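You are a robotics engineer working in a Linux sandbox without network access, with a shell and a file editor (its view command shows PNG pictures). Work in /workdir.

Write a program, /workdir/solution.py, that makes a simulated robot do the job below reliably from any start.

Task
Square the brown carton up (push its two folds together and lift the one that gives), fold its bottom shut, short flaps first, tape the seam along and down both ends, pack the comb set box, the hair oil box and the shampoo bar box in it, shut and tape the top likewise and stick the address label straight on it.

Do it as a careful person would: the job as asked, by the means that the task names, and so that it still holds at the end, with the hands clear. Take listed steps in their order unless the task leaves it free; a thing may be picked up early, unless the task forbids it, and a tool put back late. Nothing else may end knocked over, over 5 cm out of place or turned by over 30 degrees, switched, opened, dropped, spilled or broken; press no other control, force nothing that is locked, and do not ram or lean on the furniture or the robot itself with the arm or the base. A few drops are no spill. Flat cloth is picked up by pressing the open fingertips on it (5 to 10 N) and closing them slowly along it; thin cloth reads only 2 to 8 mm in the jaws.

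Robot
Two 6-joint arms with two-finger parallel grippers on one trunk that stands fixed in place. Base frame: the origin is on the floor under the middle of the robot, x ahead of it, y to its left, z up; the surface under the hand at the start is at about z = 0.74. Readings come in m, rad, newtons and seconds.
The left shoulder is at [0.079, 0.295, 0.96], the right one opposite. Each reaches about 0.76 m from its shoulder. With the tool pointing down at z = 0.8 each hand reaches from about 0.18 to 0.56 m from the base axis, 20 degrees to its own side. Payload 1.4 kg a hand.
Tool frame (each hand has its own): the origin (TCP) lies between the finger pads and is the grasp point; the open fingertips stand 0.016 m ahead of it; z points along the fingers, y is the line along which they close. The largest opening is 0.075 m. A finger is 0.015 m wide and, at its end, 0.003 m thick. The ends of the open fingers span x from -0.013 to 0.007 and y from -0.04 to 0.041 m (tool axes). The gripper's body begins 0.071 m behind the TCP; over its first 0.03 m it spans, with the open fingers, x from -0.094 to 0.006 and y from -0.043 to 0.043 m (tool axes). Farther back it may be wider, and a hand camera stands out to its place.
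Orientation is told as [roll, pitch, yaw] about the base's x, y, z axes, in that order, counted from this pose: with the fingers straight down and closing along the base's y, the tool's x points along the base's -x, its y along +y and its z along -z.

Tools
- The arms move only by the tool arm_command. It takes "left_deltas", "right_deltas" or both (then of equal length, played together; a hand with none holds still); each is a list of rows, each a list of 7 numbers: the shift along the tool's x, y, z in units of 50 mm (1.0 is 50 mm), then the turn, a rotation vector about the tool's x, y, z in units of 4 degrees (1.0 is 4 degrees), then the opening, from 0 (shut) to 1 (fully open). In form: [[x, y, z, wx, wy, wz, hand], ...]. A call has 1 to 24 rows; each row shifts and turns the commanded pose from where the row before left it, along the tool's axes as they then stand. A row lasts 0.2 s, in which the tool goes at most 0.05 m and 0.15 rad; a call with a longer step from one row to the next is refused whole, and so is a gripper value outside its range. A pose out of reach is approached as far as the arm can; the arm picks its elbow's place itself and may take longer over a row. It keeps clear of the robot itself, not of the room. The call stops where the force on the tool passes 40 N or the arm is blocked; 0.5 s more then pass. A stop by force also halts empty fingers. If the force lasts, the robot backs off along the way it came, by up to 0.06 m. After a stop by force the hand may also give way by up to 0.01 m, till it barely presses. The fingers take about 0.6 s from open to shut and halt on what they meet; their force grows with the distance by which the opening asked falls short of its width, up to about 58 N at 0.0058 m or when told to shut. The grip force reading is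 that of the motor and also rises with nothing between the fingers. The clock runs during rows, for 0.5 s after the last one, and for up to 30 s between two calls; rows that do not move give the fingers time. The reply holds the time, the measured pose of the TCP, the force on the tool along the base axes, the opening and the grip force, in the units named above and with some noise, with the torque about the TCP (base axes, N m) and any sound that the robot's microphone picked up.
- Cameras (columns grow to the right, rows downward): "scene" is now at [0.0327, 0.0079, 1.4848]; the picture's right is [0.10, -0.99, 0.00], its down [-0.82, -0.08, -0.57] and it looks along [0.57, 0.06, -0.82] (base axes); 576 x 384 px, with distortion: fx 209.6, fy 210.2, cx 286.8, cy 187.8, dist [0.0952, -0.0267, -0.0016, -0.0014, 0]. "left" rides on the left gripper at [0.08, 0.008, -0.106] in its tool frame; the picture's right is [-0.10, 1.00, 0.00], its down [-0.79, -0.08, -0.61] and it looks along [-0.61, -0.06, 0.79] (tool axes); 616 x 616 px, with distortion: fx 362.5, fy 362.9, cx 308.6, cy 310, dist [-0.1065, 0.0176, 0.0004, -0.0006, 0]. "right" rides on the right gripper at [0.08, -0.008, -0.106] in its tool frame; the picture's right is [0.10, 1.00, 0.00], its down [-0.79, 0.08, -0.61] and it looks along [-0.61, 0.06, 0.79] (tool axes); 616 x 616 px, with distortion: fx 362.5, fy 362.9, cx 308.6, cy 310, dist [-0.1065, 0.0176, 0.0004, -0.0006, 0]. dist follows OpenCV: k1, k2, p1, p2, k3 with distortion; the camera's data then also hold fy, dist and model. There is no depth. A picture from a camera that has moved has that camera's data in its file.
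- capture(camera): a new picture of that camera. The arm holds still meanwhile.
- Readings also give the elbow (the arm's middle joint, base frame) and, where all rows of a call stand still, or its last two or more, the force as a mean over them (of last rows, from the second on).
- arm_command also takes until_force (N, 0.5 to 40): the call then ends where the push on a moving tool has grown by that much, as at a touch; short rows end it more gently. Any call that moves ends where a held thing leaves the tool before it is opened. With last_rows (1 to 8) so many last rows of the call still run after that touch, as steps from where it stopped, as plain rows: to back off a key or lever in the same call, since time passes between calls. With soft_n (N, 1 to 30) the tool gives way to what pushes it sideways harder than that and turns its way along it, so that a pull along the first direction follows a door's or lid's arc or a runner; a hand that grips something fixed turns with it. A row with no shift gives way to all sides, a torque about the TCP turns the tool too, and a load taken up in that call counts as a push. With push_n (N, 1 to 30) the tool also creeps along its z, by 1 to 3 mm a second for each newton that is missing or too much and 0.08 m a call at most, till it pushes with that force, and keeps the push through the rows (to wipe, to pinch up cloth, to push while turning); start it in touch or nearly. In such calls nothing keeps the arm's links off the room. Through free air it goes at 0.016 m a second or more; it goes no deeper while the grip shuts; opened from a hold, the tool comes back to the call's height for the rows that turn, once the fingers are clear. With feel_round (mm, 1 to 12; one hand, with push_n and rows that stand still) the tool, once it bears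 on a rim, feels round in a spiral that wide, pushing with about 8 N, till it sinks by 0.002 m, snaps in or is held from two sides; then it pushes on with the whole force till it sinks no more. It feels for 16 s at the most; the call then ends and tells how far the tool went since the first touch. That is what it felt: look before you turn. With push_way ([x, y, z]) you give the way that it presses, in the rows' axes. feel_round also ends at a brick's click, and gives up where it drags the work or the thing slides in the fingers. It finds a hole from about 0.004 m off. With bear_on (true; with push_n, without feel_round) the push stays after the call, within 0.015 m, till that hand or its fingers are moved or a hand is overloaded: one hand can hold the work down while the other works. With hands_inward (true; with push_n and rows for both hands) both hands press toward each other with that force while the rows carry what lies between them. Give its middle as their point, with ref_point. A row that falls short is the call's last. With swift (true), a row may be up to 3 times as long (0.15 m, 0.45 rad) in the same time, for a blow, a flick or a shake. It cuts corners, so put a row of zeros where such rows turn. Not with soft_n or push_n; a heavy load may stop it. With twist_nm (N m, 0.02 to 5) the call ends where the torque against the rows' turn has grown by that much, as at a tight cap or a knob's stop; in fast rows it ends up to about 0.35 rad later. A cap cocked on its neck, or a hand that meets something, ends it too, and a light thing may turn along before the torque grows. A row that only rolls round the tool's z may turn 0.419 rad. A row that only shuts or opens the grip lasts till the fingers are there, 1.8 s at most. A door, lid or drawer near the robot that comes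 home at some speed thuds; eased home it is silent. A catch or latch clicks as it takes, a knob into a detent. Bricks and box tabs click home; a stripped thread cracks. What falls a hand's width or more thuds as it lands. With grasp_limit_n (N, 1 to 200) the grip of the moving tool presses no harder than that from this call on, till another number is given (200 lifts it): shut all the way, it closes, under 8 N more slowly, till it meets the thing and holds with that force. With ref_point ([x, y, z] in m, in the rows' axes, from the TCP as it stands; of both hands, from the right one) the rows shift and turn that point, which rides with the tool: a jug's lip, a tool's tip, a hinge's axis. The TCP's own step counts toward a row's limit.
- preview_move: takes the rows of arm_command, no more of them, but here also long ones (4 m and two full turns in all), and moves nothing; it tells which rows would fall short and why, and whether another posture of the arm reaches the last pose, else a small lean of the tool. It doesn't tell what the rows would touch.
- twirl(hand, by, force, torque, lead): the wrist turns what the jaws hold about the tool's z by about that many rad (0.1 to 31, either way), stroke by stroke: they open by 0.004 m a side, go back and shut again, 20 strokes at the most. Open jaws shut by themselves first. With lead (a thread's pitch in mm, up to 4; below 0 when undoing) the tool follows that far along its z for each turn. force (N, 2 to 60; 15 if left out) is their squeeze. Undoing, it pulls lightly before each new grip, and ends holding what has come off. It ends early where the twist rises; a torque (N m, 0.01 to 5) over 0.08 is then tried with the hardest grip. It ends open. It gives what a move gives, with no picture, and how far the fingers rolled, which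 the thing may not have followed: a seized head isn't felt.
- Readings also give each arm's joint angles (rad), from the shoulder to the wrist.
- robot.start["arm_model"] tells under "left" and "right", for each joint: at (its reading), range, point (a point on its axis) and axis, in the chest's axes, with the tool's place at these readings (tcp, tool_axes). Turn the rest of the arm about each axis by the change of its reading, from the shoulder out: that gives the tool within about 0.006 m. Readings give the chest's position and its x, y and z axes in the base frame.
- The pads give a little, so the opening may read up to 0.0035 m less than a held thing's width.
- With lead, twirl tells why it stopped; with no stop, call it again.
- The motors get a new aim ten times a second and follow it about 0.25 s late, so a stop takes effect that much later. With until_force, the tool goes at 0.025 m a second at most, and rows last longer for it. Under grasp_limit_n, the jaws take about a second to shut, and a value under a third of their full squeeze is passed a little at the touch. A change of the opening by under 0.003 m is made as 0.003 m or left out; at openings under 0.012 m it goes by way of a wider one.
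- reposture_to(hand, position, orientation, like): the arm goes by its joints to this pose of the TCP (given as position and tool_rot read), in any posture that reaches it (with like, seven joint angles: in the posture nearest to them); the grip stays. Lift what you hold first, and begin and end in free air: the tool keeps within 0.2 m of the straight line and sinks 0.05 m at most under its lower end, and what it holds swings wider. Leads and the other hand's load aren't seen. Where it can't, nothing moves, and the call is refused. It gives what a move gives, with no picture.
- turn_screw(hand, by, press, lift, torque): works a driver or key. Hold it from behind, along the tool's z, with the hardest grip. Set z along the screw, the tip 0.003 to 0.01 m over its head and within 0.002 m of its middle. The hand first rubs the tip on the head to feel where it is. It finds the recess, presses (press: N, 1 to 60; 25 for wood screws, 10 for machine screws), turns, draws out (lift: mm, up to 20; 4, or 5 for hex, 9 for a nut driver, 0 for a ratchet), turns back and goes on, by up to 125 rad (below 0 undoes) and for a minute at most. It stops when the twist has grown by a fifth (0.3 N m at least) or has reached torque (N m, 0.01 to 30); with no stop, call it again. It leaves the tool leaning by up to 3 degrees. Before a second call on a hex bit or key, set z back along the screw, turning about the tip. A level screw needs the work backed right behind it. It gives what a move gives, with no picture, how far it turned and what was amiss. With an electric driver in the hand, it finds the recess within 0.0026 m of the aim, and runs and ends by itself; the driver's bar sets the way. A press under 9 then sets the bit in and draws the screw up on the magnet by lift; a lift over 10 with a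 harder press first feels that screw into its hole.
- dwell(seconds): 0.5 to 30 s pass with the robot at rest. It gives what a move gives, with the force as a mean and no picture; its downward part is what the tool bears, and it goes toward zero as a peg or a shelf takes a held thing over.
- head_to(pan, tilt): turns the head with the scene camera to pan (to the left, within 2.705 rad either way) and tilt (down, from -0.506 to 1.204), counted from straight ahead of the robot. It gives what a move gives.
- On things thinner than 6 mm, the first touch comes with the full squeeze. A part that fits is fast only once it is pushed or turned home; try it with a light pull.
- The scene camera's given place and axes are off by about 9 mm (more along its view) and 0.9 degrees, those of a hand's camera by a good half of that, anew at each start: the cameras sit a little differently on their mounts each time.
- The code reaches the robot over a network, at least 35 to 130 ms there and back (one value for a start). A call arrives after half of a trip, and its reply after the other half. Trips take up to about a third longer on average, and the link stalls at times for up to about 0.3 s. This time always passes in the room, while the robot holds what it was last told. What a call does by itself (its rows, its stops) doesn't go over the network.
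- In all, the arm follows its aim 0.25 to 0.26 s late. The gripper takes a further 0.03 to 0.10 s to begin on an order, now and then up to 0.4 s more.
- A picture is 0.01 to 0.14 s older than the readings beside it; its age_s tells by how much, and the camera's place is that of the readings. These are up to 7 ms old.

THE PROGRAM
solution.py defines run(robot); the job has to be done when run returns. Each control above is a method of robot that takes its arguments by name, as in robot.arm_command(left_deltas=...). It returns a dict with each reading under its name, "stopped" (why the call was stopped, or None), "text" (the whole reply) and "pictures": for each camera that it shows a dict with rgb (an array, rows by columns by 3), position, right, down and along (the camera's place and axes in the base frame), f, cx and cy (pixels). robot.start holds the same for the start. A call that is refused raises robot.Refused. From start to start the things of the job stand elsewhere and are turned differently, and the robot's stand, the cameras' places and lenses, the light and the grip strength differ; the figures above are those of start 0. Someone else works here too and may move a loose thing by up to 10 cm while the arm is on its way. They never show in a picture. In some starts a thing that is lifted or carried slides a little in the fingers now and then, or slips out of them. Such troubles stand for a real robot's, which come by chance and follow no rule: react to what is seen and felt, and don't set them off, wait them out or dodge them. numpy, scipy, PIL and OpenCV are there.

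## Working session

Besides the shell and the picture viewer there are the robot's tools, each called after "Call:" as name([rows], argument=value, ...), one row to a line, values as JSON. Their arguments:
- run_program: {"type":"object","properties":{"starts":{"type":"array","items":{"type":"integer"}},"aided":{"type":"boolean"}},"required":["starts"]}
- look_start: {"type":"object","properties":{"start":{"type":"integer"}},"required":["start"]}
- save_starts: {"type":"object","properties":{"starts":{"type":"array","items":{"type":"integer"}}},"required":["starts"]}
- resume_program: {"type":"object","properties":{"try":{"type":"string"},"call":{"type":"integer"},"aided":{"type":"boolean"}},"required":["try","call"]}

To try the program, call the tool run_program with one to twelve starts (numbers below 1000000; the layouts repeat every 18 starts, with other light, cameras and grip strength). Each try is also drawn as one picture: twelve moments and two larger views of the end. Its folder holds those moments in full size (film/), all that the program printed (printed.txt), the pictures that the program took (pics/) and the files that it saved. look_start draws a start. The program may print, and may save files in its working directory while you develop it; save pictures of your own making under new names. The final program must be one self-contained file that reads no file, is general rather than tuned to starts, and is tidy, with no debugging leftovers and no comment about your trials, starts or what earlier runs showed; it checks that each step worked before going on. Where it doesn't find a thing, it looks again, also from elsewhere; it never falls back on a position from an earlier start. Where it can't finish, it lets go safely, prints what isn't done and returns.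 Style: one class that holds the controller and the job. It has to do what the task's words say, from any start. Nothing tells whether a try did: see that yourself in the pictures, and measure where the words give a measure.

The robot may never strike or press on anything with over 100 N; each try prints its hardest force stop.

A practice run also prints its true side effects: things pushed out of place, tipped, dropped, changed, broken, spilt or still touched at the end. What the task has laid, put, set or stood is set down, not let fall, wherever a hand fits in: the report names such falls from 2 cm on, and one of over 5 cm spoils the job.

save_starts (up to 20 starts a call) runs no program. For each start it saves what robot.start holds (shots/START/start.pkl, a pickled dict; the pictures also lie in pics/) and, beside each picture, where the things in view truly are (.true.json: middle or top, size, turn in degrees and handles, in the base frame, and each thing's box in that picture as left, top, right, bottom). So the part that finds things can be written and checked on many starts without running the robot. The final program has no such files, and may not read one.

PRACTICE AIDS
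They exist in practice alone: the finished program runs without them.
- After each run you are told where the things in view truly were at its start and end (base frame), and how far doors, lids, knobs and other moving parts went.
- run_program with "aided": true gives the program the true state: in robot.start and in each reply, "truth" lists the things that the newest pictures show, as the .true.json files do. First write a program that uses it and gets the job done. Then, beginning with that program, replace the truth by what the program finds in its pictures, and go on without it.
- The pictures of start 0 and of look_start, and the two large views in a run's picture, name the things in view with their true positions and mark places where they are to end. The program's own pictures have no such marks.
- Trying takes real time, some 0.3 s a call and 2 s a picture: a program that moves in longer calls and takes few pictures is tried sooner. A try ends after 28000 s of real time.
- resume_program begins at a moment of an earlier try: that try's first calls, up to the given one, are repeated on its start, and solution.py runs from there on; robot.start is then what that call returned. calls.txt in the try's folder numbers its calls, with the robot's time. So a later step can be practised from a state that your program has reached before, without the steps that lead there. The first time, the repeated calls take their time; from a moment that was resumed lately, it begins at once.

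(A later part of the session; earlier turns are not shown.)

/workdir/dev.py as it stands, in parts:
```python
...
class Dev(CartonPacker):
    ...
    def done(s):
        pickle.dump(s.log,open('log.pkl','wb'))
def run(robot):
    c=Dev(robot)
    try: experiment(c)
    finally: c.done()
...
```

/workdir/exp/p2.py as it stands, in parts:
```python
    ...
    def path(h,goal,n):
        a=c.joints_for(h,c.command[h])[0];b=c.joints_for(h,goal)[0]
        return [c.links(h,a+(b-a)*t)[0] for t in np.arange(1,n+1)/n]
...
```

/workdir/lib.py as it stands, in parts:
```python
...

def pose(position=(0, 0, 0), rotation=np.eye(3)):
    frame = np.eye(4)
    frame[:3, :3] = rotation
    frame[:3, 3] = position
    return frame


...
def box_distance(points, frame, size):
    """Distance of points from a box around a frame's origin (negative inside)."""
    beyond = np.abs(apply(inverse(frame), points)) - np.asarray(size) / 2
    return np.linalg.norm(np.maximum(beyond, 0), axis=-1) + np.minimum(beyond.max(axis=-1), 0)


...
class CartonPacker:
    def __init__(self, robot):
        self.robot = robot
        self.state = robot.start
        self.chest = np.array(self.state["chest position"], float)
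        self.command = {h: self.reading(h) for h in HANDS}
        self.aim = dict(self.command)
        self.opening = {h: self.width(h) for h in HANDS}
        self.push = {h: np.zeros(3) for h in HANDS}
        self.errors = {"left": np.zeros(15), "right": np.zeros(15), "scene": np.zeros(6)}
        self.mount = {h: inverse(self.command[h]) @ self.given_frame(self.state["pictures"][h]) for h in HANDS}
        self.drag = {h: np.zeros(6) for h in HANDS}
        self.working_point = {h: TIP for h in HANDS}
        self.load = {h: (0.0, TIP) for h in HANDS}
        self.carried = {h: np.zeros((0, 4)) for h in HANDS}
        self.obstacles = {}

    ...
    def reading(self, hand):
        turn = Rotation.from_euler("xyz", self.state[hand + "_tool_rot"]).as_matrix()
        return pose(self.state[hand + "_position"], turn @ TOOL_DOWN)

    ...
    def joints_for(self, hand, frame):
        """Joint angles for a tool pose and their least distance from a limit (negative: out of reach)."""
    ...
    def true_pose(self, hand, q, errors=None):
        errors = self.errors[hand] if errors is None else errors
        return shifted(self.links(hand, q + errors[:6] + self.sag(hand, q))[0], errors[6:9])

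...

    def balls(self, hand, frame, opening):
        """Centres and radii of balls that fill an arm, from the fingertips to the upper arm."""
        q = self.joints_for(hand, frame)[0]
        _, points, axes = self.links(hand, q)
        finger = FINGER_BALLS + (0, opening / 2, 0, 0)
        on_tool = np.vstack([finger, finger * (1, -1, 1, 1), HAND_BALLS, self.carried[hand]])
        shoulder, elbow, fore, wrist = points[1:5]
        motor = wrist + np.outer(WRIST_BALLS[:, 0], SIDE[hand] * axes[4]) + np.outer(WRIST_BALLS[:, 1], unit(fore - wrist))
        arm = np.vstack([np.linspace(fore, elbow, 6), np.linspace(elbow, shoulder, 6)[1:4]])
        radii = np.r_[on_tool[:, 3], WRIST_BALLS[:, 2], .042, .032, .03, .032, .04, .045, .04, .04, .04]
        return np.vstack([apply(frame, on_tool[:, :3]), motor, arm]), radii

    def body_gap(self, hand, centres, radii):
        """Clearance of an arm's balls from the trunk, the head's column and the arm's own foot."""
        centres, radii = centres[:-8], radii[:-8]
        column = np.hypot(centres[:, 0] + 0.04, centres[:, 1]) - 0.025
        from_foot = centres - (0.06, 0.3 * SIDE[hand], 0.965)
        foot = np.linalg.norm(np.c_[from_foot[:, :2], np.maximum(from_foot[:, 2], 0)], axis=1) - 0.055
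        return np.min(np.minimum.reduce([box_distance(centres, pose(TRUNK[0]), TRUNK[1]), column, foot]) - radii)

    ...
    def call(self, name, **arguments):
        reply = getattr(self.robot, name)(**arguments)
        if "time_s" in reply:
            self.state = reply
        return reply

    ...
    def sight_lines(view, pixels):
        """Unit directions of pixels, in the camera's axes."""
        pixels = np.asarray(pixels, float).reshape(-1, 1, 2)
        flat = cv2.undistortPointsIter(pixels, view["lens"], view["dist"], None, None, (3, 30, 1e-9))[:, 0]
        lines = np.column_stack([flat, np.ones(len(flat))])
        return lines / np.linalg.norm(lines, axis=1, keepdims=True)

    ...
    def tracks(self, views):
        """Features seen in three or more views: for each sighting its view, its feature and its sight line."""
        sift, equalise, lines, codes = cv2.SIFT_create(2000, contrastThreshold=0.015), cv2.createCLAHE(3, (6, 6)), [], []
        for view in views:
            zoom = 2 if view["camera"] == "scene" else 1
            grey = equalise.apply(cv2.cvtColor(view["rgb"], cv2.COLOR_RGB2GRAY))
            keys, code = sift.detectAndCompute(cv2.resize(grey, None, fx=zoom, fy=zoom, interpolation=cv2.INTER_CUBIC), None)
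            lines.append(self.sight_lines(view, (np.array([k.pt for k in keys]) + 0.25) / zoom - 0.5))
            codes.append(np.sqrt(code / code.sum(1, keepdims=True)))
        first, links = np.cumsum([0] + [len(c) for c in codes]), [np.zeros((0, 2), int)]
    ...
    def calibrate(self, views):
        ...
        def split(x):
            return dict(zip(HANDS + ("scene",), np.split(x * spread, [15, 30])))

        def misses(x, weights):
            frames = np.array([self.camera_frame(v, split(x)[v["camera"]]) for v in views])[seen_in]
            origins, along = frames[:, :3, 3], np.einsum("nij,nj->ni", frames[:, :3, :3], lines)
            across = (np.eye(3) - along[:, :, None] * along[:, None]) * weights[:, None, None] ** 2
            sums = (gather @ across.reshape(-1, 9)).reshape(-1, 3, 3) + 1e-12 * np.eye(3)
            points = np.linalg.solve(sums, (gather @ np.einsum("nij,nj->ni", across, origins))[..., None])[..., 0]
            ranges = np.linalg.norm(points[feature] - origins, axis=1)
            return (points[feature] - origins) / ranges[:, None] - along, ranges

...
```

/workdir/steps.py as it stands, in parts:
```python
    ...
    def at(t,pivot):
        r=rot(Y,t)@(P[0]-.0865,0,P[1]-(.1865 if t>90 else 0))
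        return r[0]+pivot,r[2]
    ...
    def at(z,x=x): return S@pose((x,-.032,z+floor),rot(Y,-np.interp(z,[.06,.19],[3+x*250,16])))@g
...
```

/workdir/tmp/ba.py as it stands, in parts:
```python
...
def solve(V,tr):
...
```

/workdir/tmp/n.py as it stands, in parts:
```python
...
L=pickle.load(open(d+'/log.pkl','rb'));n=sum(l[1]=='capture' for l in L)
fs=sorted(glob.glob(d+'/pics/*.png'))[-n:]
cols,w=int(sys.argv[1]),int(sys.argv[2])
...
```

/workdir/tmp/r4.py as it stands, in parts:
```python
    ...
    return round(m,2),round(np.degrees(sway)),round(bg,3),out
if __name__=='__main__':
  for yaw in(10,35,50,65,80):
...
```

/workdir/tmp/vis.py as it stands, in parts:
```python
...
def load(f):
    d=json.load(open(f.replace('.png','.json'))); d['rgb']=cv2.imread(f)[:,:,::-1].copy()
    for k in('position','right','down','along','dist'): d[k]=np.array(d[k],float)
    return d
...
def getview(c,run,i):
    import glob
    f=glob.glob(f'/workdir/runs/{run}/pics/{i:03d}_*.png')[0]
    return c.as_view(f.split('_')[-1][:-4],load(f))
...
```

View /workdir/tmp/m.png

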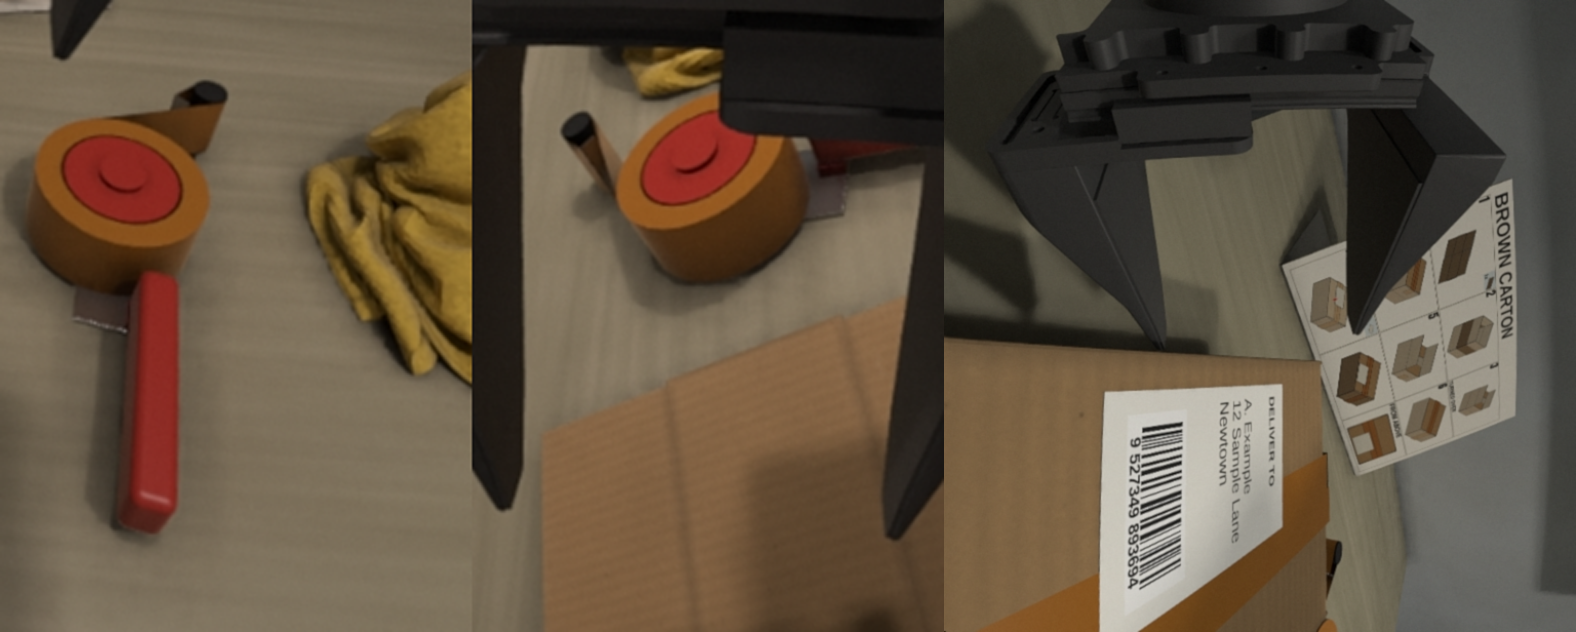

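```bash
cd /workdir && cat > src/00_head.py <<'E'
"""Square up, fold, tape, pack and label a brown carton with two arms.

The robot first calibrates its arms and cameras against each other. It knows each thing as a set of boxes, whose
outline it fits to the pictures. Every step is rehearsed on that model, to choose where and how it can be done.
"""
import copy
import itertools

import cv2
import numpy as np
from scipy.sparse import coo_matrix
from scipy.sparse.csgraph import connected_components
from scipy.spatial.transform import Rotation

X, Y, Z = np.eye(3)
TABLE = 0.74

# The robot.
HANDS = ("left", "right")
CAMERAS = HANDS + ("scene",)
SIDE = {"left": 1.0, "right": -1.0}
TOOL_DOWN = np.diag([-1.0, 1.0, -1.0])
FULL_OPENING = 0.075
TIP = np.array([-0.002, 0.0, 0.016])
JOINT_LOW = np.array([-2.583, -1.536, 0.035, -1.536, 0.035, -2.059])
JOINT_HIGH = np.array([3.019, 2.059, 3.054, 1.536, 3.107, 2.059])
JOINT_FLEX = np.array([0, 0.0012, 0, 0.0075, 0.016, 0.016])
JOINT_STIFFNESS = np.array([80.0, 80.0, 80.0, 10.0, 10.0, 10.0])
JOINT_FRICTION = np.array([0.004, 0.010, 0.010, 0.007, 0.007, 0.006])
TRUNK = ((-.07, 0, .43), (.46, .86, .866))

# Balls (x, y, z, radius) that fill the arm: a finger, from its pad; the hand, in the tool's frame; the wrist motor.
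FINGER_BALLS = np.array([(-.002, .003, .011, .005), (-.008, .007, -.008, .008), (-.030, .007, -.016, .007),
                         (-.006, .011, -.032, .012), (-.055, .012, -.038, .011), (-.005, .014, -.058, .015),
                         (-.045, .014, -.060, .016), (-.080, .014, -.060, .016)])
HAND_BALLS = np.array([(-.070, 0, -.100, .030), (-.020, 0, -.100, .030), (-.044, 0, -.125, .036),
                       (-.044, 0, -.170, .034), (.035, 0, -.122, .012), (.083, 0, -.118, .021)])
WRIST_BALLS = np.array([(.045, 0, .031), (.080, 0, .033), (.050, .045, .032)])

# How far the true robot may differ from its readings: joint offsets, arm base, camera shift and camera turn.
ARM_SPREAD = [0.01, 0.012, 0.015, 0.04, 0.03, 0.04] + [0.015] * 3 + [0.004, 0.004, 0.008] + [0.006] * 3
ERROR_SPREAD = np.array(ARM_SPREAD * 2 + [0.007, 0.007, 0.012] + [0.01] * 3)

# Joint angles (degrees, the same for both arms) that show the table from all sides, high above the things on it.
SURVEY = ((12, -36, 154, 27, 67, 59), (-13, -39, 124, 66, 40, 66), (14, 2, 118, 36, 86, 109),
          (30, -13, 88, 72, 75, 79), (23, 24, 95, 54, 87, 64), (42, -8, 117, 60, 106, 30),
          (25, 25, 88, 62, 88, 1), (39, -6, 146, -12, 101, -86), (6, 11, 108, 44, 76, -60),
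          (22, 25, 87, 64, 89, -87), (17, 13, 86, 51, 77, -90), (20, -24, 97, 72, 95, -67))

# Colours as (log red/green, log blue/green), counted from the table's.
COLOURS = {"table": [(0, 0)], "grey": [(-.05, .17)], "brown": [(.165, -.16)], "pink": [(.2, .21)],
           "orange": [(.29, -.42), (.37, -.7), (.42, -1.0)], "yellow": [(.12, -.55), (.19, -.9), (.26, -1.3)],
           "teal": [(-.35, .15), (-.8, .17)], "red": [(.7, .05), (1.1, .03)]}
LOOKS = {"carton": ("brown",), "comb set box": ("teal",), "hair oil box": ("orange",), "shampoo bar box": ("pink",),
         "label": ("white",), "gun": ("red", "orange")}

# The things. The carton's length lies along its seam; its flaps count near, left, far, right.
LENGTH, WIDTH, HEIGHT, FLAP, BOARD = 0.240, 0.170, 0.101, 0.0845, 0.004
BOXES = {"comb set box": (.048, .150, .026), "hair oil box": (.042, .125, .040), "shampoo bar box": (.054, .078, .032)}
LABEL = (.114, .076, .001)
FEEDER = ((.026, 0, -.0378), (.118, .120, .0745))
ROLL, ROLLER, HANDLE = np.array([(.038, .008, .029), (.142, -.053, .029), (-.0905, -.018, .029)])
GUN_WEIGHT, GUN_CENTRE = 4.2, np.array([.03, -.005, .027])


def unit(v):
    v = np.asarray(v, float)
    return v / np.linalg.norm(v)


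def rot(axis, degrees):
    return cv2.Rodrigues(unit(axis) * np.radians(degrees))[0]


def pose(position=(0, 0, 0), rotation=np.eye(3)):
    frame = np.eye(4)
    frame[:3, :3] = rotation
    frame[:3, 3] = position
    return frame


def on_table(x, y, yaw):
    return pose((x, y, TABLE), rot(Z, yaw))


def yaw_of(frame):
    return np.degrees(np.arctan2(frame[1, 0], frame[0, 0]))


def wrapped(degrees, period=360):
    return (degrees + period / 2) % period - period / 2


def inverse(frame):
    return pose(-frame[:3, :3].T @ frame[:3, 3], frame[:3, :3].T)


def apply(frame, points):
    return np.asarray(points, float) @ frame[:3, :3].T + frame[:3, 3]


def shifted(frame, shift):
    return pose(frame[:3, 3] + np.asarray(shift, float), frame[:3, :3])


def turn_between(a, b):
    """Rotation vector, in the axes of frame a, that turns it into frame b."""
    return Rotation.from_matrix(a[:3, :3].T @ b[:3, :3]).as_rotvec()


def blend(a, b, t):
    return pose(a[:3, 3] + t * (b[:3, 3] - a[:3, 3]), a[:3, :3] @ cv2.Rodrigues(turn_between(a, b) * t)[0])


def tool_axes(fingers, camera_side):
    """Tool rotation with z along `fingers` and x (the camera's side) towards `camera_side`."""
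    z = unit(fingers)
    x = unit(np.asarray(camera_side, float) - z * np.dot(z, camera_side))
    return np.column_stack([x, np.cross(z, x), z])


def down(yaw=0.0, lean=0.0):
    """Fingers down, turned by yaw, their tips leaning away from the camera's side by lean (degrees)."""
    return rot(Z, yaw) @ rot(Y, -lean) @ TOOL_DOWN


def tip_at(point, rotation):
    """Tool pose that puts the fingertips at a point."""
    return pose(np.asarray(point, float) - rotation @ TIP, rotation)


def solids(boxes):
    """Frames and sizes of a list of boxes, as two arrays."""
    return np.array([b[0] for b in boxes]).reshape(-1, 4, 4), np.array([b[1] for b in boxes], float).reshape(-1, 3)


def distances(points, frames, sizes):
    """Distance of each point from each box (negative inside)."""
    beyond = np.abs(np.einsum("mji,nmj->nmi", frames[:, :3, :3], points[:, None] - frames[:, :3, 3])) - sizes / 2
    return np.linalg.norm(np.maximum(beyond, 0), axis=2) + np.minimum(beyond.max(axis=2), 0)


def first_hit(origin, lines, frames, sizes):
    """How far each line runs from the origin before it meets one of the boxes."""
    start = np.einsum("mji,mj->mi", frames[:, :3, :3], origin - frames[:, :3, 3])
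    along = (lines @ frames[:, :3, :3]).transpose(1, 0, 2) + 1e-12
    a, b = (-sizes / 2 - start) / along, (sizes / 2 - start) / along
    enter, leave = np.minimum(a, b).max(2), np.maximum(a, b).min(2)
    return np.where((enter <= leave) & (enter > 0), enter, np.inf).min(1, initial=np.inf)


def edge_points(sizes, step):
    """Points along the edges of boxes: the box of each, its place in that box and the edge's direction."""
    found = []
    for index, size in enumerate(sizes):
        for axis in np.flatnonzero(size > 0.008):
            count = int(size[axis] / step) + 1
            grid = [(np.arange(count) + 0.5) / count - 0.5 if i == axis else (-0.5, 0.5) for i in range(3)]
            found += [(index, *(size * p), axis) for p in itertools.product(*grid)]
    found = np.array(found)
    return found[:, 0].astype(int), found[:, 1:4], np.eye(3)[found[:, 4].astype(int)]


def placed(frames, points):
    """Each point moved by its own frame."""
    return np.einsum("nij,nj->ni", frames[:, :3, :3], points) + frames[:, :3, 3]


def newton_step(residuals, x, nudge=1e-4):
    """One Gauss-Newton step towards the least squares of a function."""
    here = residuals(x)
    slopes = np.column_stack([(residuals(x + nudge * e) - here) / nudge for e in np.eye(len(x))])
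    return -np.linalg.solve(slopes.T @ slopes, slopes.T @ here)


class Failed(Exception):
    """A step of the job could not be done."""


class CartonPacker:
    def __init__(self, robot):
        self.robot = robot
        self.state = robot.start
        self.chest = np.array(self.state["chest position"], float)
        self.command = {h: self.reading(h) for h in HANDS}
        self.aim = dict(self.command)
        self.opening = {h: self.width(h) for h in HANDS}
        self.push = {h: np.zeros(3) for h in HANDS}
        self.drag = {h: np.zeros(6) for h in HANDS}
        self.errors = self.split_errors(np.zeros(len(ERROR_SPREAD)))
        self.mount = {h: inverse(self.command[h]) @ self.given_frame(self.state["pictures"][h]) for h in HANDS}
        self.table_colour = {}
        self.working_point = {h: TIP for h in HANDS}
        self.load = {h: (0.0, TIP) for h in HANDS}
        self.carried = {h: np.zeros((0, 4)) for h in HANDS}
        self.things = {}
        self.fixtures = []
        self.stance = "lying"
E
python3 - <<'E'
s=open('/workdir/src/10_motion.py').read()
s=s.replace("""np.minimum.reduce([box_distance(centres, pose(TRUNK[0]), TRUNK[1]), column, foot])""","""np.minimum.reduce([trunk, column, foot])""")
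s=s.replace("""        column = np.hypot(centres""","""        trunk = distances(centres, *solids([(pose(TRUNK[0]), TRUNK[1])]))[:, 0]
        column = np.hypot(centres""")
open('/workdir/src/10_motion.py','w').write(s)
E
cat > src/20_calib.py <<'E'

    # ------------------------------------------------------------------ cameras

    @staticmethod
    def given_frame(picture):
        u, _, v = np.linalg.svd(np.column_stack([picture["right"], picture["down"], picture["along"]]))
        return pose(picture["position"], u @ v)

    def look(self, camera):
        return self.as_view(camera, self.call("capture", camera=camera)["pictures"][camera])

    def as_view(self, camera, picture):
        """A picture without its distortion, with the camera's place and the arms' postures."""
        lens = np.array([[picture["f"], 0, picture["cx"]], [0, picture.get("fy", picture["f"]), picture["cy"]], [0, 0, 1]])
        rgb = np.asarray(picture["rgb"], np.uint8)
        maps = cv2.initUndistortRectifyMap(lens, np.array(picture.get("dist", np.zeros(5)), float), None, lens,
                                           rgb.shape[1::-1], cv2.CV_32FC1)
        view = {"camera": camera, "lens": lens, "given": self.given_frame(picture),
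                "rgb": cv2.remap(rgb, *maps, cv2.INTER_CUBIC),
                "valid": cv2.remap(np.ones(rgb.shape[:2], np.uint8), *maps, cv2.INTER_NEAREST),
                "arms": {h: (self.joints_for(h, self.reading(h))[0], self.width(h)) for h in HANDS}}
        if camera in HANDS:
            view["q"] = self.joints_for(camera, view["given"] @ inverse(self.mount[camera]))[0]
        view["frame"] = self.camera_frame(view, self.errors)
        return view

    def camera_frame(self, view, errors):
        camera, error = view["camera"], errors[view["camera"]]
        base = self.true_pose(camera, view["q"], error) @ self.mount[camera] if camera in HANDS else view["given"]
        return base @ pose(error[-6:-3], cv2.Rodrigues(error[-3:])[0])

    @staticmethod
    def project(view, points, frame=None):
        """Pixels of points; those behind the camera come out far beside the picture."""
        local = apply(inverse(view["frame"] if frame is None else frame), points)
        return local[..., :2] / np.maximum(local[..., 2:], 1e-3) * np.diag(view["lens"])[:2] + view["lens"][:2, 2]

    @staticmethod
    def sight_lines(view, pixels):
        """Unit directions of pixels, in the camera's axes."""
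        lines = np.column_stack([(pixels - view["lens"][:2, 2]) / np.diag(view["lens"])[:2], np.ones(len(pixels))])
        return lines / np.linalg.norm(lines, axis=1, keepdims=True)

    # ------------------------------------------------------------------ self-calibration

    @staticmethod
    def split_errors(scaled):
        return dict(zip(CAMERAS, np.split(scaled * ERROR_SPREAD, [15, 30])))

    def error_prior(self, scaled):
        """Residuals that keep the errors likely, and the hands about where they are read."""
        drift = []
        for h in HANDS:
            usual = pose((0.38, 0.17 * SIDE[h], 0.85), down())
            drift.append(self.true_pose(h, self.joints_for(h, usual)[0], self.split_errors(scaled)[h])[:3, 3] - usual[:3, 3])
        return np.r_[scaled, np.ravel(drift) / 0.005]

    def adopt_errors(self, scaled, views):
        self.errors = self.split_errors(scaled)
        for view in views:
            view["frame"] = self.camera_frame(view, self.errors)
            view.pop("clear", None)
        for h in HANDS:
            self.aim[h] = self.true_pose(h, self.joints_for(h, self.command[h])[0] - self.drag[h])

    def tracks(self, views):
        """Features seen in three or more views: for each sighting its view, its feature and its sight line."""
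        sift, equalise, lines, codes = cv2.SIFT_create(900, contrastThreshold=0.015), cv2.createCLAHE(3, (6, 6)), [], []
        for view in views:
            zoom = 2 if view["camera"] == "scene" else 1
            grey = equalise.apply(cv2.cvtColor(view["rgb"], cv2.COLOR_RGB2GRAY))
            keys, code = sift.detectAndCompute(cv2.resize(grey, None, fx=zoom, fy=zoom, interpolation=cv2.INTER_CUBIC), None)
            lines.append(self.sight_lines(view, (np.array([k.pt for k in keys]) + 0.25) / zoom - 0.5))
            codes.append(np.sqrt(code / code.sum(1, keepdims=True)))
        first, links = np.cumsum([0] + [len(c) for c in codes]), [np.zeros((0, 2), int)]
        for i, j in itertools.combinations(range(len(views)), 2):
            likeness = codes[i] @ codes[j].T
            rows, best = np.arange(len(likeness)), likeness.argmax(1)
            top = likeness[rows, best]
            mutual = top >= likeness.max(0)[best]
            likeness[rows, best] = 0
            moved = np.linalg.norm(lines[i] - lines[j][best], axis=1) > 0.012
            rows = rows[mutual & moved & (1 - top < 0.64 * (1 - likeness.max(1)))]
            if len(rows) < 12:
                continue
            a, b = lines[i][rows], lines[j][best[rows]]
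            inliers = cv2.findEssentialMat(a[:, :2] / a[:, 2:], b[:, :2] / b[:, 2:], np.eye(3), cv2.RANSAC, 0.99, 0.003, 200)[1]
            if inliers is not None and inliers.sum() >= 12:
                rows = rows[inliers[:, 0] > 0]
                links.append(np.column_stack([first[i] + rows, first[j] + best[rows]]))
        links = np.vstack(links)
        feature = connected_components(coo_matrix((np.ones(len(links)), links.T), (first[-1],) * 2), directed=False)[1]
        seen_in = np.repeat(np.arange(len(views)), np.diff(first))
        counts = np.zeros((feature.max() + 1, len(views)), int)
        np.add.at(counts, (feature, seen_in), 1)
        keep = ((counts.max(1) == 1) & (counts.sum(1) >= 3))[feature]
        return seen_in[keep], np.unique(feature[keep], return_inverse=True)[1], np.vstack(lines)[keep]

    def calibrate(self, views):
        """Find the errors of joints, arm bases and cameras that make all views agree; returns the features' places."""
        seen_in, feature, lines = self.tracks(views)
        gather = coo_matrix((np.ones(len(feature)), (feature, np.arange(len(feature))))).tocsr()

        def misses(x, weights):
            errors = self.split_errors(x)
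            frames = np.array([self.camera_frame(v, errors) for v in views])[seen_in]
            origins, along = frames[:, :3, 3], np.einsum("nij,nj->ni", frames[:, :3, :3], lines)
            across = (np.eye(3) - along[:, :, None] * along[:, None]) * weights[:, None, None] ** 2
            sums = (gather @ across.reshape(-1, 9)).reshape(-1, 3, 3) + 1e-12 * np.eye(3)
            points = np.linalg.solve(sums, (gather @ np.einsum("nij,nj->ni", across, origins))[..., None])[..., 0]
            ranges = np.linalg.norm(points[feature] - origins, axis=1)
            return (points[feature] - origins) / ranges[:, None] - along, ranges, points

        def residuals(x):
            return np.r_[(misses(x, trust / ranges)[0] * trust[:, None]).ravel() / 0.004, self.error_prior(x)]

        scaled, trust, ranges = np.zeros(len(ERROR_SPREAD)), np.ones(len(lines)), np.ones(len(lines))
        for scale in (0.06, 0.03, 0.015, 0.008, 0.005, 0.003):
            for _ in range(3):
                angles, ranges, points = misses(scaled, trust / ranges)
                trust = 1 / (1 + np.sum(angles ** 2, 1) / scale ** 2) * np.where(ranges > 0.12, 1, 1e-3)
            scaled = scaled + newton_step(residuals, scaled)
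        self.adopt_errors(scaled, views)
        return points[gather @ (trust > 0.5) >= 3]
E
cat > src/25_things.py <<'E'

    # ------------------------------------------------------------------ things

    # A thing's state is its position, its roll, pitch and yaw; the carton's goes on with the angle of its corners
    # and those of its four upper flaps. The carton's frame lies on the table, under the middle of what it rests on.

    @staticmethod
    def frame_of(state):
        return pose(state[:3], rot(Z, state[5]) @ rot(Y, state[4]) @ rot(X, state[3]))

    def place(self, name):
        return self.frame_of(self.things[name])

    def put(self, name, frame):
        """Note a thing's new place."""
        angles = Rotation.from_matrix(frame[:3, :3]).as_euler("xyz", degrees=True)
        self.things[name] = np.r_[frame[:3, 3], angles, self.things.get(name, np.zeros(6))[6:]]

    def carton_parts(self, corner, flaps):
        across = WIDTH * (rot(Z, corner) @ -Y)
        corners = [sx * across / 2 + sy * LENGTH / 2 * Y for sx, sy in ((-1, -1), (-1, 1), (1, 1), (1, -1), (-1, -1))]
        middle = {"lying": pose((0, across[1] / 2, BOARD + across[0] / 2), rot(Y, -90)),
                  "upside down": pose((HEIGHT / 2 + 0.0015 + FLAP) * Z), "upright": pose((HEIGHT / 2 + 0.003) * Z)}[self.stance]
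        parts = []
        for i, (a, b) in enumerate(zip(corners, corners[1:])):
            span, along = np.linalg.norm(b - a), unit(b - a)
            inward = np.cross(along, Z)
            wall = middle @ pose((a + b - inward * BOARD) / 2, np.column_stack([inward, along, Z]))
            hinge = HEIGHT / 2 + (0.0015, -0.0025)[i % 2]
            parts.append((wall, (0.003, span + BOARD, 2 * hinge)))
            parts.append((wall @ pose(hinge * Z, rot(Y, flaps[i])) @ pose(FLAP / 2 * Z), (0.003, span - BOARD, FLAP)))
            if self.stance != "upright":
                parts.append((wall @ pose(-(hinge + FLAP / 2) * Z), (0.003, span - BOARD, FLAP)))
        return parts

    def parts(self, name, state=None, whole=False):
        """The boxes of a thing that have its colour; with `whole`, the others too."""
        state = self.things[name] if state is None else state
        if name == "carton":
            parts = self.carton_parts(state[6], state[7:])
        elif name == "gun":
            parts = [(pose(ROLL, rot(Z, a)), (.109, .0217, .048)) for a in np.arange(8) * 22.5]
            parts += [(pose(HANDLE), (.123, .020, .030))] + [(pose((.12, -.04, .027)), (.07, .05, .054))] * whole
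        elif name == "label":
            parts = [(pose(), LABEL)] + [(pose(FEEDER[0]), FEEDER[1])] * whole
        else:
            parts = [(pose(), BOXES[name])]
        frame = self.frame_of(state)
        return [(frame @ local, size) for local, size in parts]

    def surroundings(self, *left_out):
        return solids(self.fixtures + [p for n in self.things if n not in left_out for p in self.parts(n, whole=True)])

    # ------------------------------------------------------------------ seeing

    @staticmethod
    def chroma(rgb):
        light = np.log(np.maximum(rgb.astype(np.float32), 0) + 4)
        return light[..., ::2] - light[..., 1:2]

    def balance(self, views):
        """Find each camera's cast, from where greys, the table and the carton lie among its colours."""
        casts = np.stack(np.meshgrid(np.arange(-12, 25), np.arange(-36, -3), indexing="ij"), -1).reshape(-1, 2)
        for camera in CAMERAS:
            rgb = np.vstack([cv2.blur(v["rgb"], (3, 3))[::3, ::3].reshape(-1, 3) for v in views if v["camera"] == camera])
            counts = np.histogram2d(*self.chroma(rgb[rgb[:, 1] > 45]).T, 200, [(-1.005, 0.995)] * 2)[0]
            density = np.log(cv2.GaussianBlur(counts, (0, 0), 1.5) + 1)
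            spots = [casts + 100 + np.round(np.array(COLOURS[c][0]) * 100).astype(int) for c in ("grey", "table", "brown")]
            self.table_colour[camera] = casts[np.argmax(sum(density[tuple(s.T)] for s in spots))] / 100

    def share(self, view, rgb, colours):
        """How much nearer (0 to 1) pixel values are to these colours than to any other."""
        if colours == ("white",):
            if "white" not in view:
                sample = view["rgb"][::4, ::4]
                table = sample[self.share(view, sample, ("table",)) > 0.7, 1]
                view["white"] = 1.12 * np.percentile(table, 70) if len(table) > 50 else 130
            return np.minimum(self.share(view, rgb, ("grey",)), np.clip(0.5 + 1.5 * (rgb[..., 1] / view["white"] - 1), 0, 1))
        chroma = self.chroma(rgb) - self.table_colour[view["camera"]].astype(np.float32)
        nearest = [np.inf, np.inf]
        for colour, samples in COLOURS.items():
            for u, v in samples:
                distance = np.hypot(chroma[..., 0] - u, chroma[..., 1] - v)
                nearest[colour in colours] = np.minimum(nearest[colour in colours], distance)
        return nearest[0] / (nearest[0] + nearest[1])

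    def clear_of_robot(self, view):
        """Mask of the pixels that the robot does not hide."""
        if "clear" not in view:
            corners = np.array(list(itertools.product((-0.5, 0.5), repeat=3)))
            rim = np.vstack([np.linspace(a, b, 20) for a, b in itertools.combinations(corners[1::2], 2)])
            groups = [rim * TRUNK[1] + TRUNK[0]]
            for h, (q, width) in view["arms"].items():
                centres, radii = self.balls(h, self.true_pose(h, q), width, loaded=False)
                shells = centres[:, None] + (radii[:, None, None] + 0.002) * np.vstack([corners * 1.3, np.eye(3), -np.eye(3)])
                members = [range(8), range(8, 16), [5, 7, 13, 15, 16, 17, 18, 19], [18, 20, 21], [19, 22, 23, 24, 25],
                           range(25, 31), range(30, 34)]
                if view["camera"] == h:
                    del members[3]
                groups += [shells[list(m)].reshape(-1, 3) for m in members]
            view["clear"] = view["valid"].copy()
            for points in groups:
                ahead = points[apply(inverse(view["frame"]), points)[:, 2] > 0.02]
                if len(ahead) > 2:
                    cv2.fillConvexPoly(view["clear"], cv2.convexHull(self.project(view, ahead).astype(np.int32)), 0)
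        return view["clear"]

    def sample(self, view, pixels):
        """Values at a grid of pixels, and which of them show something besides the robot."""
        pixels = np.clip(pixels, -9, 2000).astype(np.float32)
        rgb = cv2.remap(view["rgb"].astype(np.float32), pixels, None, cv2.INTER_LINEAR)
        return rgb, cv2.remap(self.clear_of_robot(view), pixels, None, cv2.INTER_NEAREST) > 0

    def top_view(self, views, colours, height, step=0.004):
        """A grid at one height, and for each point in how many views it has these colours and is in sight."""
        grid = np.stack(np.meshgrid(np.arange(-0.15, 1.0, step), np.arange(-0.85, 0.85, step), height, indexing="ij"), -1)[:, :, 0]
        hits, seen = np.zeros((2,) + grid.shape[:2])
        for view in views:
            rgb, clear = self.sample(view, self.project(view, grid))
            hits[clear] += self.share(view, rgb[clear], colours) > 0.5
            seen += clear
        return grid, hits, seen

    def search(self, name, views, state, turns, step=0.004):
        """Move a thing's state to where its footprint best covers its colour, at any of these yaws."""
        frames, sizes = solids(self.parts(name, np.r_[0, 0, state[2:5], 0, state[6:]]))
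        top = np.max(frames[:, 2, 3] + np.sum(np.abs(frames[:, 2, :3]) * sizes, 1) / 2)
        grid, hits, seen = self.top_view(views, LOOKS[name], top - 0.002, step)
        evidence = ((2 * hits - seen) / (seen + 0.2)).astype(np.float32)
        reach = int(np.max(np.linalg.norm(frames[:, :2, 3], axis=1) + np.linalg.norm(sizes, axis=1) / 2) / step) + 5
        cells = np.stack(np.meshgrid(*[np.arange(-reach, reach + 1) * step] * 2, 0, indexing="ij"), -1).reshape(-1, 3)
        away = distances(cells, frames - np.einsum("m,i,j->mij", frames[:, 2, 3], *np.eye(4)[2:]), sizes + 0.2 * np.abs(frames[:, 2, :3]))
        away = away.min(1).reshape(2 * reach + 1, -1)
        template = np.where(away < 0.001, 1, np.where(away < 0.017, -0.7, 0)).astype(np.float32)
        best = (-np.inf,)
        for yaw in turns:
            turned = cv2.warpAffine(template, cv2.getRotationMatrix2D((reach, reach), float(yaw), 1), template.shape)
            score = cv2.filter2D(evidence, -1, turned, borderType=cv2.BORDER_CONSTANT)
            best = max(best, (score.max(), yaw, np.unravel_index(score.argmax(), score.shape)))
        return np.r_[grid[best[2]][:2], state[2:5], best[1], state[6:]]

    def outline(self, view, name, radius, colours):
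        """Seek a thing's outline within so many pixels of where it is expected.

        Returns how many points of it are in sight and, for those found, their part, place, normal and pixel.
        """
        frames, sizes = solids(self.parts(name))
        part, local, along = edge_points(sizes, 0.014 if name == "carton" else 0.008)
        origin, axes = view["frame"][:3, 3], view["frame"][:3, :3]
        points = placed(frames[part], local)
        pixels = self.project(view, points)
        tangent = self.project(view, placed(frames[part], local + 0.004 * along)) - pixels
        normals = tangent[:, ::-1] * (1, -1) / (np.linalg.norm(tangent, axis=1, keepdims=True) + 1e-9)
        covered = [np.isfinite(first_hit(origin, self.sight_lines(view, pixels + s * normals) @ axes.T, frames, sizes)) for s in (-0.3, 0.3)]
        normals[covered[1]] *= -1
        keep = np.flatnonzero((covered[0] != covered[1]) & (np.linalg.norm(tangent, axis=1) > 0.4)
                              & np.all((pixels > 0) & (pixels < view["rgb"].shape[1::-1]), axis=1))
        hidden = first_hit(origin, self.sight_lines(view, pixels[keep]) @ axes.T, *self.surroundings(name))
        keep = keep[hidden > np.linalg.norm(points[keep] - origin, axis=1) - 0.012]
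        if len(keep) == 0:
            return 0, keep, local[keep], normals[keep], pixels[keep]
        offsets = np.arange(-radius - 4, radius + 4.1, 0.5)
        rgb, clear = self.sample(view, pixels[keep, None] + offsets[:, None] * normals[keep, None])
        total = np.cumsum(np.clip(2 * self.share(view, cv2.blur(rgb, (2, 1)), colours) - 0.5, 0, 1), axis=1)
        drop = (2 * total[:, 8:-8] - total[:, :-16] - total[:, 16:]) / 8
        best = np.argmax(drop - 0.25 * (offsets[8:-8] / radius) ** 2, axis=1)
        rows = np.arange(len(keep))
        slope = np.sum((rgb[:, 2:] - rgb[:, :-2]) ** 2, axis=2)
        near = best[:, None] + 7 + np.arange(-3, 4)
        weights = slope[rows[:, None], near] ** 2 + 1e-9
        offset = np.sum(offsets[near + 1] * weights, axis=1) / weights.sum(1)
        in_sight = clear[:, 2 * radius:2 * radius + 17].all(1)
        found = clear[rows[:, None], best[:, None] + np.arange(17)].all(1) & (drop[rows, best] > 0.4)
        keep = keep[found]
        return in_sight.sum(), part[keep], local[keep], normals[keep], pixels[keep] + offset[found, None] * normals[keep]

    def fit(self, spreads, views, radii=(12, 8, 4, 3), cameras=False):
        """Fit things to their outlines; `spreads` tells for each how far each number of its state may be off.

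        With `cameras`, the robot's errors are fitted too. Returns for each thing the part of its outline that was
        found where it now belongs, and how many points that are.
        """
        prior = {n: self.things[n] for n in spreads}
        free = {n: np.flatnonzero(spreads[n]) for n in spreads}
        cuts = np.cumsum([len(f) for f in free.values()])
        x = np.r_[np.zeros(cuts[-1]), np.concatenate([self.errors[c] for c in CAMERAS]) / ERROR_SPREAD if cameras else []]

        def states(x):
            changed = {n: prior[n].copy() for n in spreads}
            for n, change in zip(spreads, np.split(x, cuts)):
                changed[n][free[n]] += change * np.array(spreads[n])[free[n]]
            return changed

        def misses(x):
            frames = {n: solids(self.parts(n, state))[0] for n, state in states(x).items()}
            errors = self.split_errors(x[cuts[-1]:]) if cameras else None
            eyes = [self.camera_frame(v, errors) if cameras else v["frame"] for v in views]
            return np.concatenate([np.sum((self.project(views[i], placed(frames[n][part], local), eyes[i]) - pixels) * normals, 1)
                                   for i, n, _, part, local, normals, pixels in sights])

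        def residuals(x):
            return np.r_[misses(x) * trust / 2, x[:cuts[-1]], self.error_prior(x[cuts[-1]:]) if cameras else []]

        for radius in radii:
            sights = [(i, n, *self.outline(v, n, radius, self.colours_of(n))) for i, v in enumerate(views) for n in spreads]
            for scale in (radius / 2, radius / 5):
                trust = 1 / np.sqrt(1 + (misses(x) / scale) ** 2) ** 1.5
                x = x + newton_step(residuals, x)
            self.things.update(states(x))
            if cameras:
                self.adopt_errors(x[cuts[-1]:], views)
        agree = np.abs(misses(x)) < 2
        owner = np.repeat([s[1] for s in sights], [len(s[3]) for s in sights])
        return {n: (agree[owner == n].sum() / (1 + sum(s[2] for s in sights if s[1] == n)), agree[owner == n].sum()) for n in spreads}

    def colours_of(self, name):
        return LOOKS[name]
E
python3 - <<'E'
s=open('/workdir/src/10_motion.py').read()
s=s.replace("def balls(self, hand, frame, opening):","def balls(self, hand, frame, opening, loaded=True):")
s=s.replace("HAND_BALLS, self.carried[hand]])","HAND_BALLS] + [self.carried[hand]] * loaded)")
open('/workdir/src/10_motion.py','w').write(s)
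E
cat src/[0-8]*.py > lib.py
cat > tmp/sv.py <<'E'
import sys;sys.path.insert(0,'/workdir/tmp')
from vis import *
import glob,time,os
def survey(run,cal=True):
    d=f'/workdir/runs/{run}';V0,T,mount,chest=pickle.load(open(d+'/survey.pkl','rb'));n=int(run.split('start')[1])
    class R_: start=pickle.load(open(f'/workdir/shots/{n%18}/start.pkl','rb'))
    c=CartonPacker(R_);c.mount=mount;c.chest=chest;V=[]
    fs=[f for f in sorted(glob.glob(d+'/pics/*.png')) if '/000_' not in f]
    for v,f in zip(V0,fs):
        w=c.as_view(v['camera'],load(f));w['arms']=v['arms'];V.append(w)
    c.balance(V)
    if cal:
        f=d+'/err2.pkl'
        if not os.path.exists(f) or cal==2: P=c.calibrate(V);pickle.dump((c.errors,P),open(f,'wb'))
        e,c.points=pickle.load(open(f,'rb'));c.adopt_errors(np.concatenate([e[k] for k in CAMERAS])/ERROR_SPREAD,V)
    return c,V,T
def overlay(c,v,names=None,k=1,radius=4):
    im=cv2.resize(v['rgb'],None,fx=k,fy=k,interpolation=cv2.INTER_CUBIC);im=np.clip(im*1.4,0,255).astype(np.uint8)
    m=cv2.resize(c.clear_of_robot(v),None,fx=k,fy=k,interpolation=cv2.INTER_NEAREST)==0;im[m]=im[m]*.7+(0,0,50)
    for n in names or [n for n in c.things if n in LOOKS]:
        cnt,part,local,nor,pix=c.outline(v,n,radius,c.colours_of(n));F,S=solids(c.parts(n))
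        p,l,_=edge_points(S,.005);P=placed(F[p],l);o=v['frame'][:3,3];r=np.linalg.norm(P-o,axis=1)
        P=P[first_hit(o,(P-o)/r[:,None],F,S)>r-.002]
        for u in c.project(v,P): 
            if abs(u).max()<2000: cv2.circle(im,tuple(((u+.5)*k-.5).round().astype(int)),0,(0,255,0),-1)
        for u in pix: cv2.circle(im,tuple(((u+.5)*k-.5).round().astype(int)),1,(255,0,255),-1)
    return im if v['camera']=='scene' else im[::-1,::-1].copy()
if __name__=='__main__':
    for r in sys.argv[1:]:
        t=time.time();c,V,T=survey(r,2);print(r,time.time()-t,len(c.points),c.table_colour)
        for h in c.errors: print('    ',(c.errors[h]*1e3).round(1))
E
export OMP_NUM_THREADS=1; python3 tmp/sv.py 068_start13 068_start16 & python3 tmp/sv.py 068_start4 068_start17; wait
```

```text
Traceback (most recent call last):
  File "/workdir/tmp/sv.py", line 30, in <module>
    t=time.time();c,V,T=survey(r,2);print(r,time.time()-t,len(c.points),c.table_colour)
                        ~~~~~~^^^^^
  File "/workdir/tmp/sv.py", line 11, in survey
    c.balance(V)
    ~~~~~~~~~^^^
  File "/workdir/lib.py", line 655, in balance
    self.table_colour[camera] = casts[np.argmax(sum(density[tuple(s.T)] for s in spots))] / 100
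    ^^^^^^^^^^^^^^^^^
AttributeError: 'CartonPacker' object has no attribute 'table_colour'
Traceback (most recent call last):
  File "/workdir/tmp/sv.py", line 30, in <module>
    t=time.time();c,V,T=survey(r,2);print(r,time.time()-t,len(c.points),c.table_colour)
                        ~~~~~~^^^^^
  File "/workdir/tmp/sv.py", line 11, in survey
    c.balance(V)
    ~~~~~~~~~^^^
  File "/workdir/lib.py", line 655, in balance
    self.table_colour[camera] = casts[np.argmax(sum(density[tuple(s.T)] for s in spots))] / 100
    ^^^^^^^^^^^^^^^^^
AttributeError: 'CartonPacker' object has no attribute 'table_colour'
```

```bash
cd /workdir; ls -la src; grep -n "__init__\|table_colour" lib.py; sed -n 196,212p lib.py
```

```text
total 60
drwxr-xr-x  2 agent agent  4096 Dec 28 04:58 .
drwxr-xr-x 10 agent agent  4096 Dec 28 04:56 ..
-rw-r--r--  1 agent agent  8449 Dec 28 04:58 00_head.py
-rw-r--r--  1 agent agent 11132 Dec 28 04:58 10_motion.py
-rw-r--r--  1 agent agent  2958 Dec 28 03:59 15_travel.py
-rw-r--r--  1 agent agent  7286 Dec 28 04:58 20_calib.py
-rw-r--r--  1 agent agent 13333 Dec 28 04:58 25_things.py
181:    def __init__(self, robot):
192:        self.table_colour = {}
199:    def __init__(self, robot):
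655:            self.table_colour[camera] = casts[np.argmax(sum(density[tuple(s.T)] for s in spots))] / 100
665:        chroma = self.chroma(rgb) - self.table_colour[view["camera"]].astype(np.float32)
        self.things = {}
        self.fixtures = []
        self.stance = "lying"
    def __init__(self, robot):
        self.robot = robot
        self.state = robot.start
        self.chest = np.array(self.state["chest position"], float)
        self.command = {h: self.reading(h) for h in HANDS}
        self.aim = dict(self.command)
        self.opening = {h: self.width(h) for h in HANDS}
        self.push = {h: np.zeros(3) for h in HANDS}
        self.errors = {"left": np.zeros(15), "right": np.zeros(15), "scene": np.zeros(6)}
        self.mount = {h: inverse(self.command[h]) @ self.given_frame(self.state["pictures"][h]) for h in HANDS}
        self.drag = {h: np.zeros(6) for h in HANDS}
        self.working_point = {h: TIP for h in HANDS}
        self.load = {h: (0.0, TIP) for h in HANDS}
        self.carried = {h: np.zeros((0, 4)) for h in HANDS}
```

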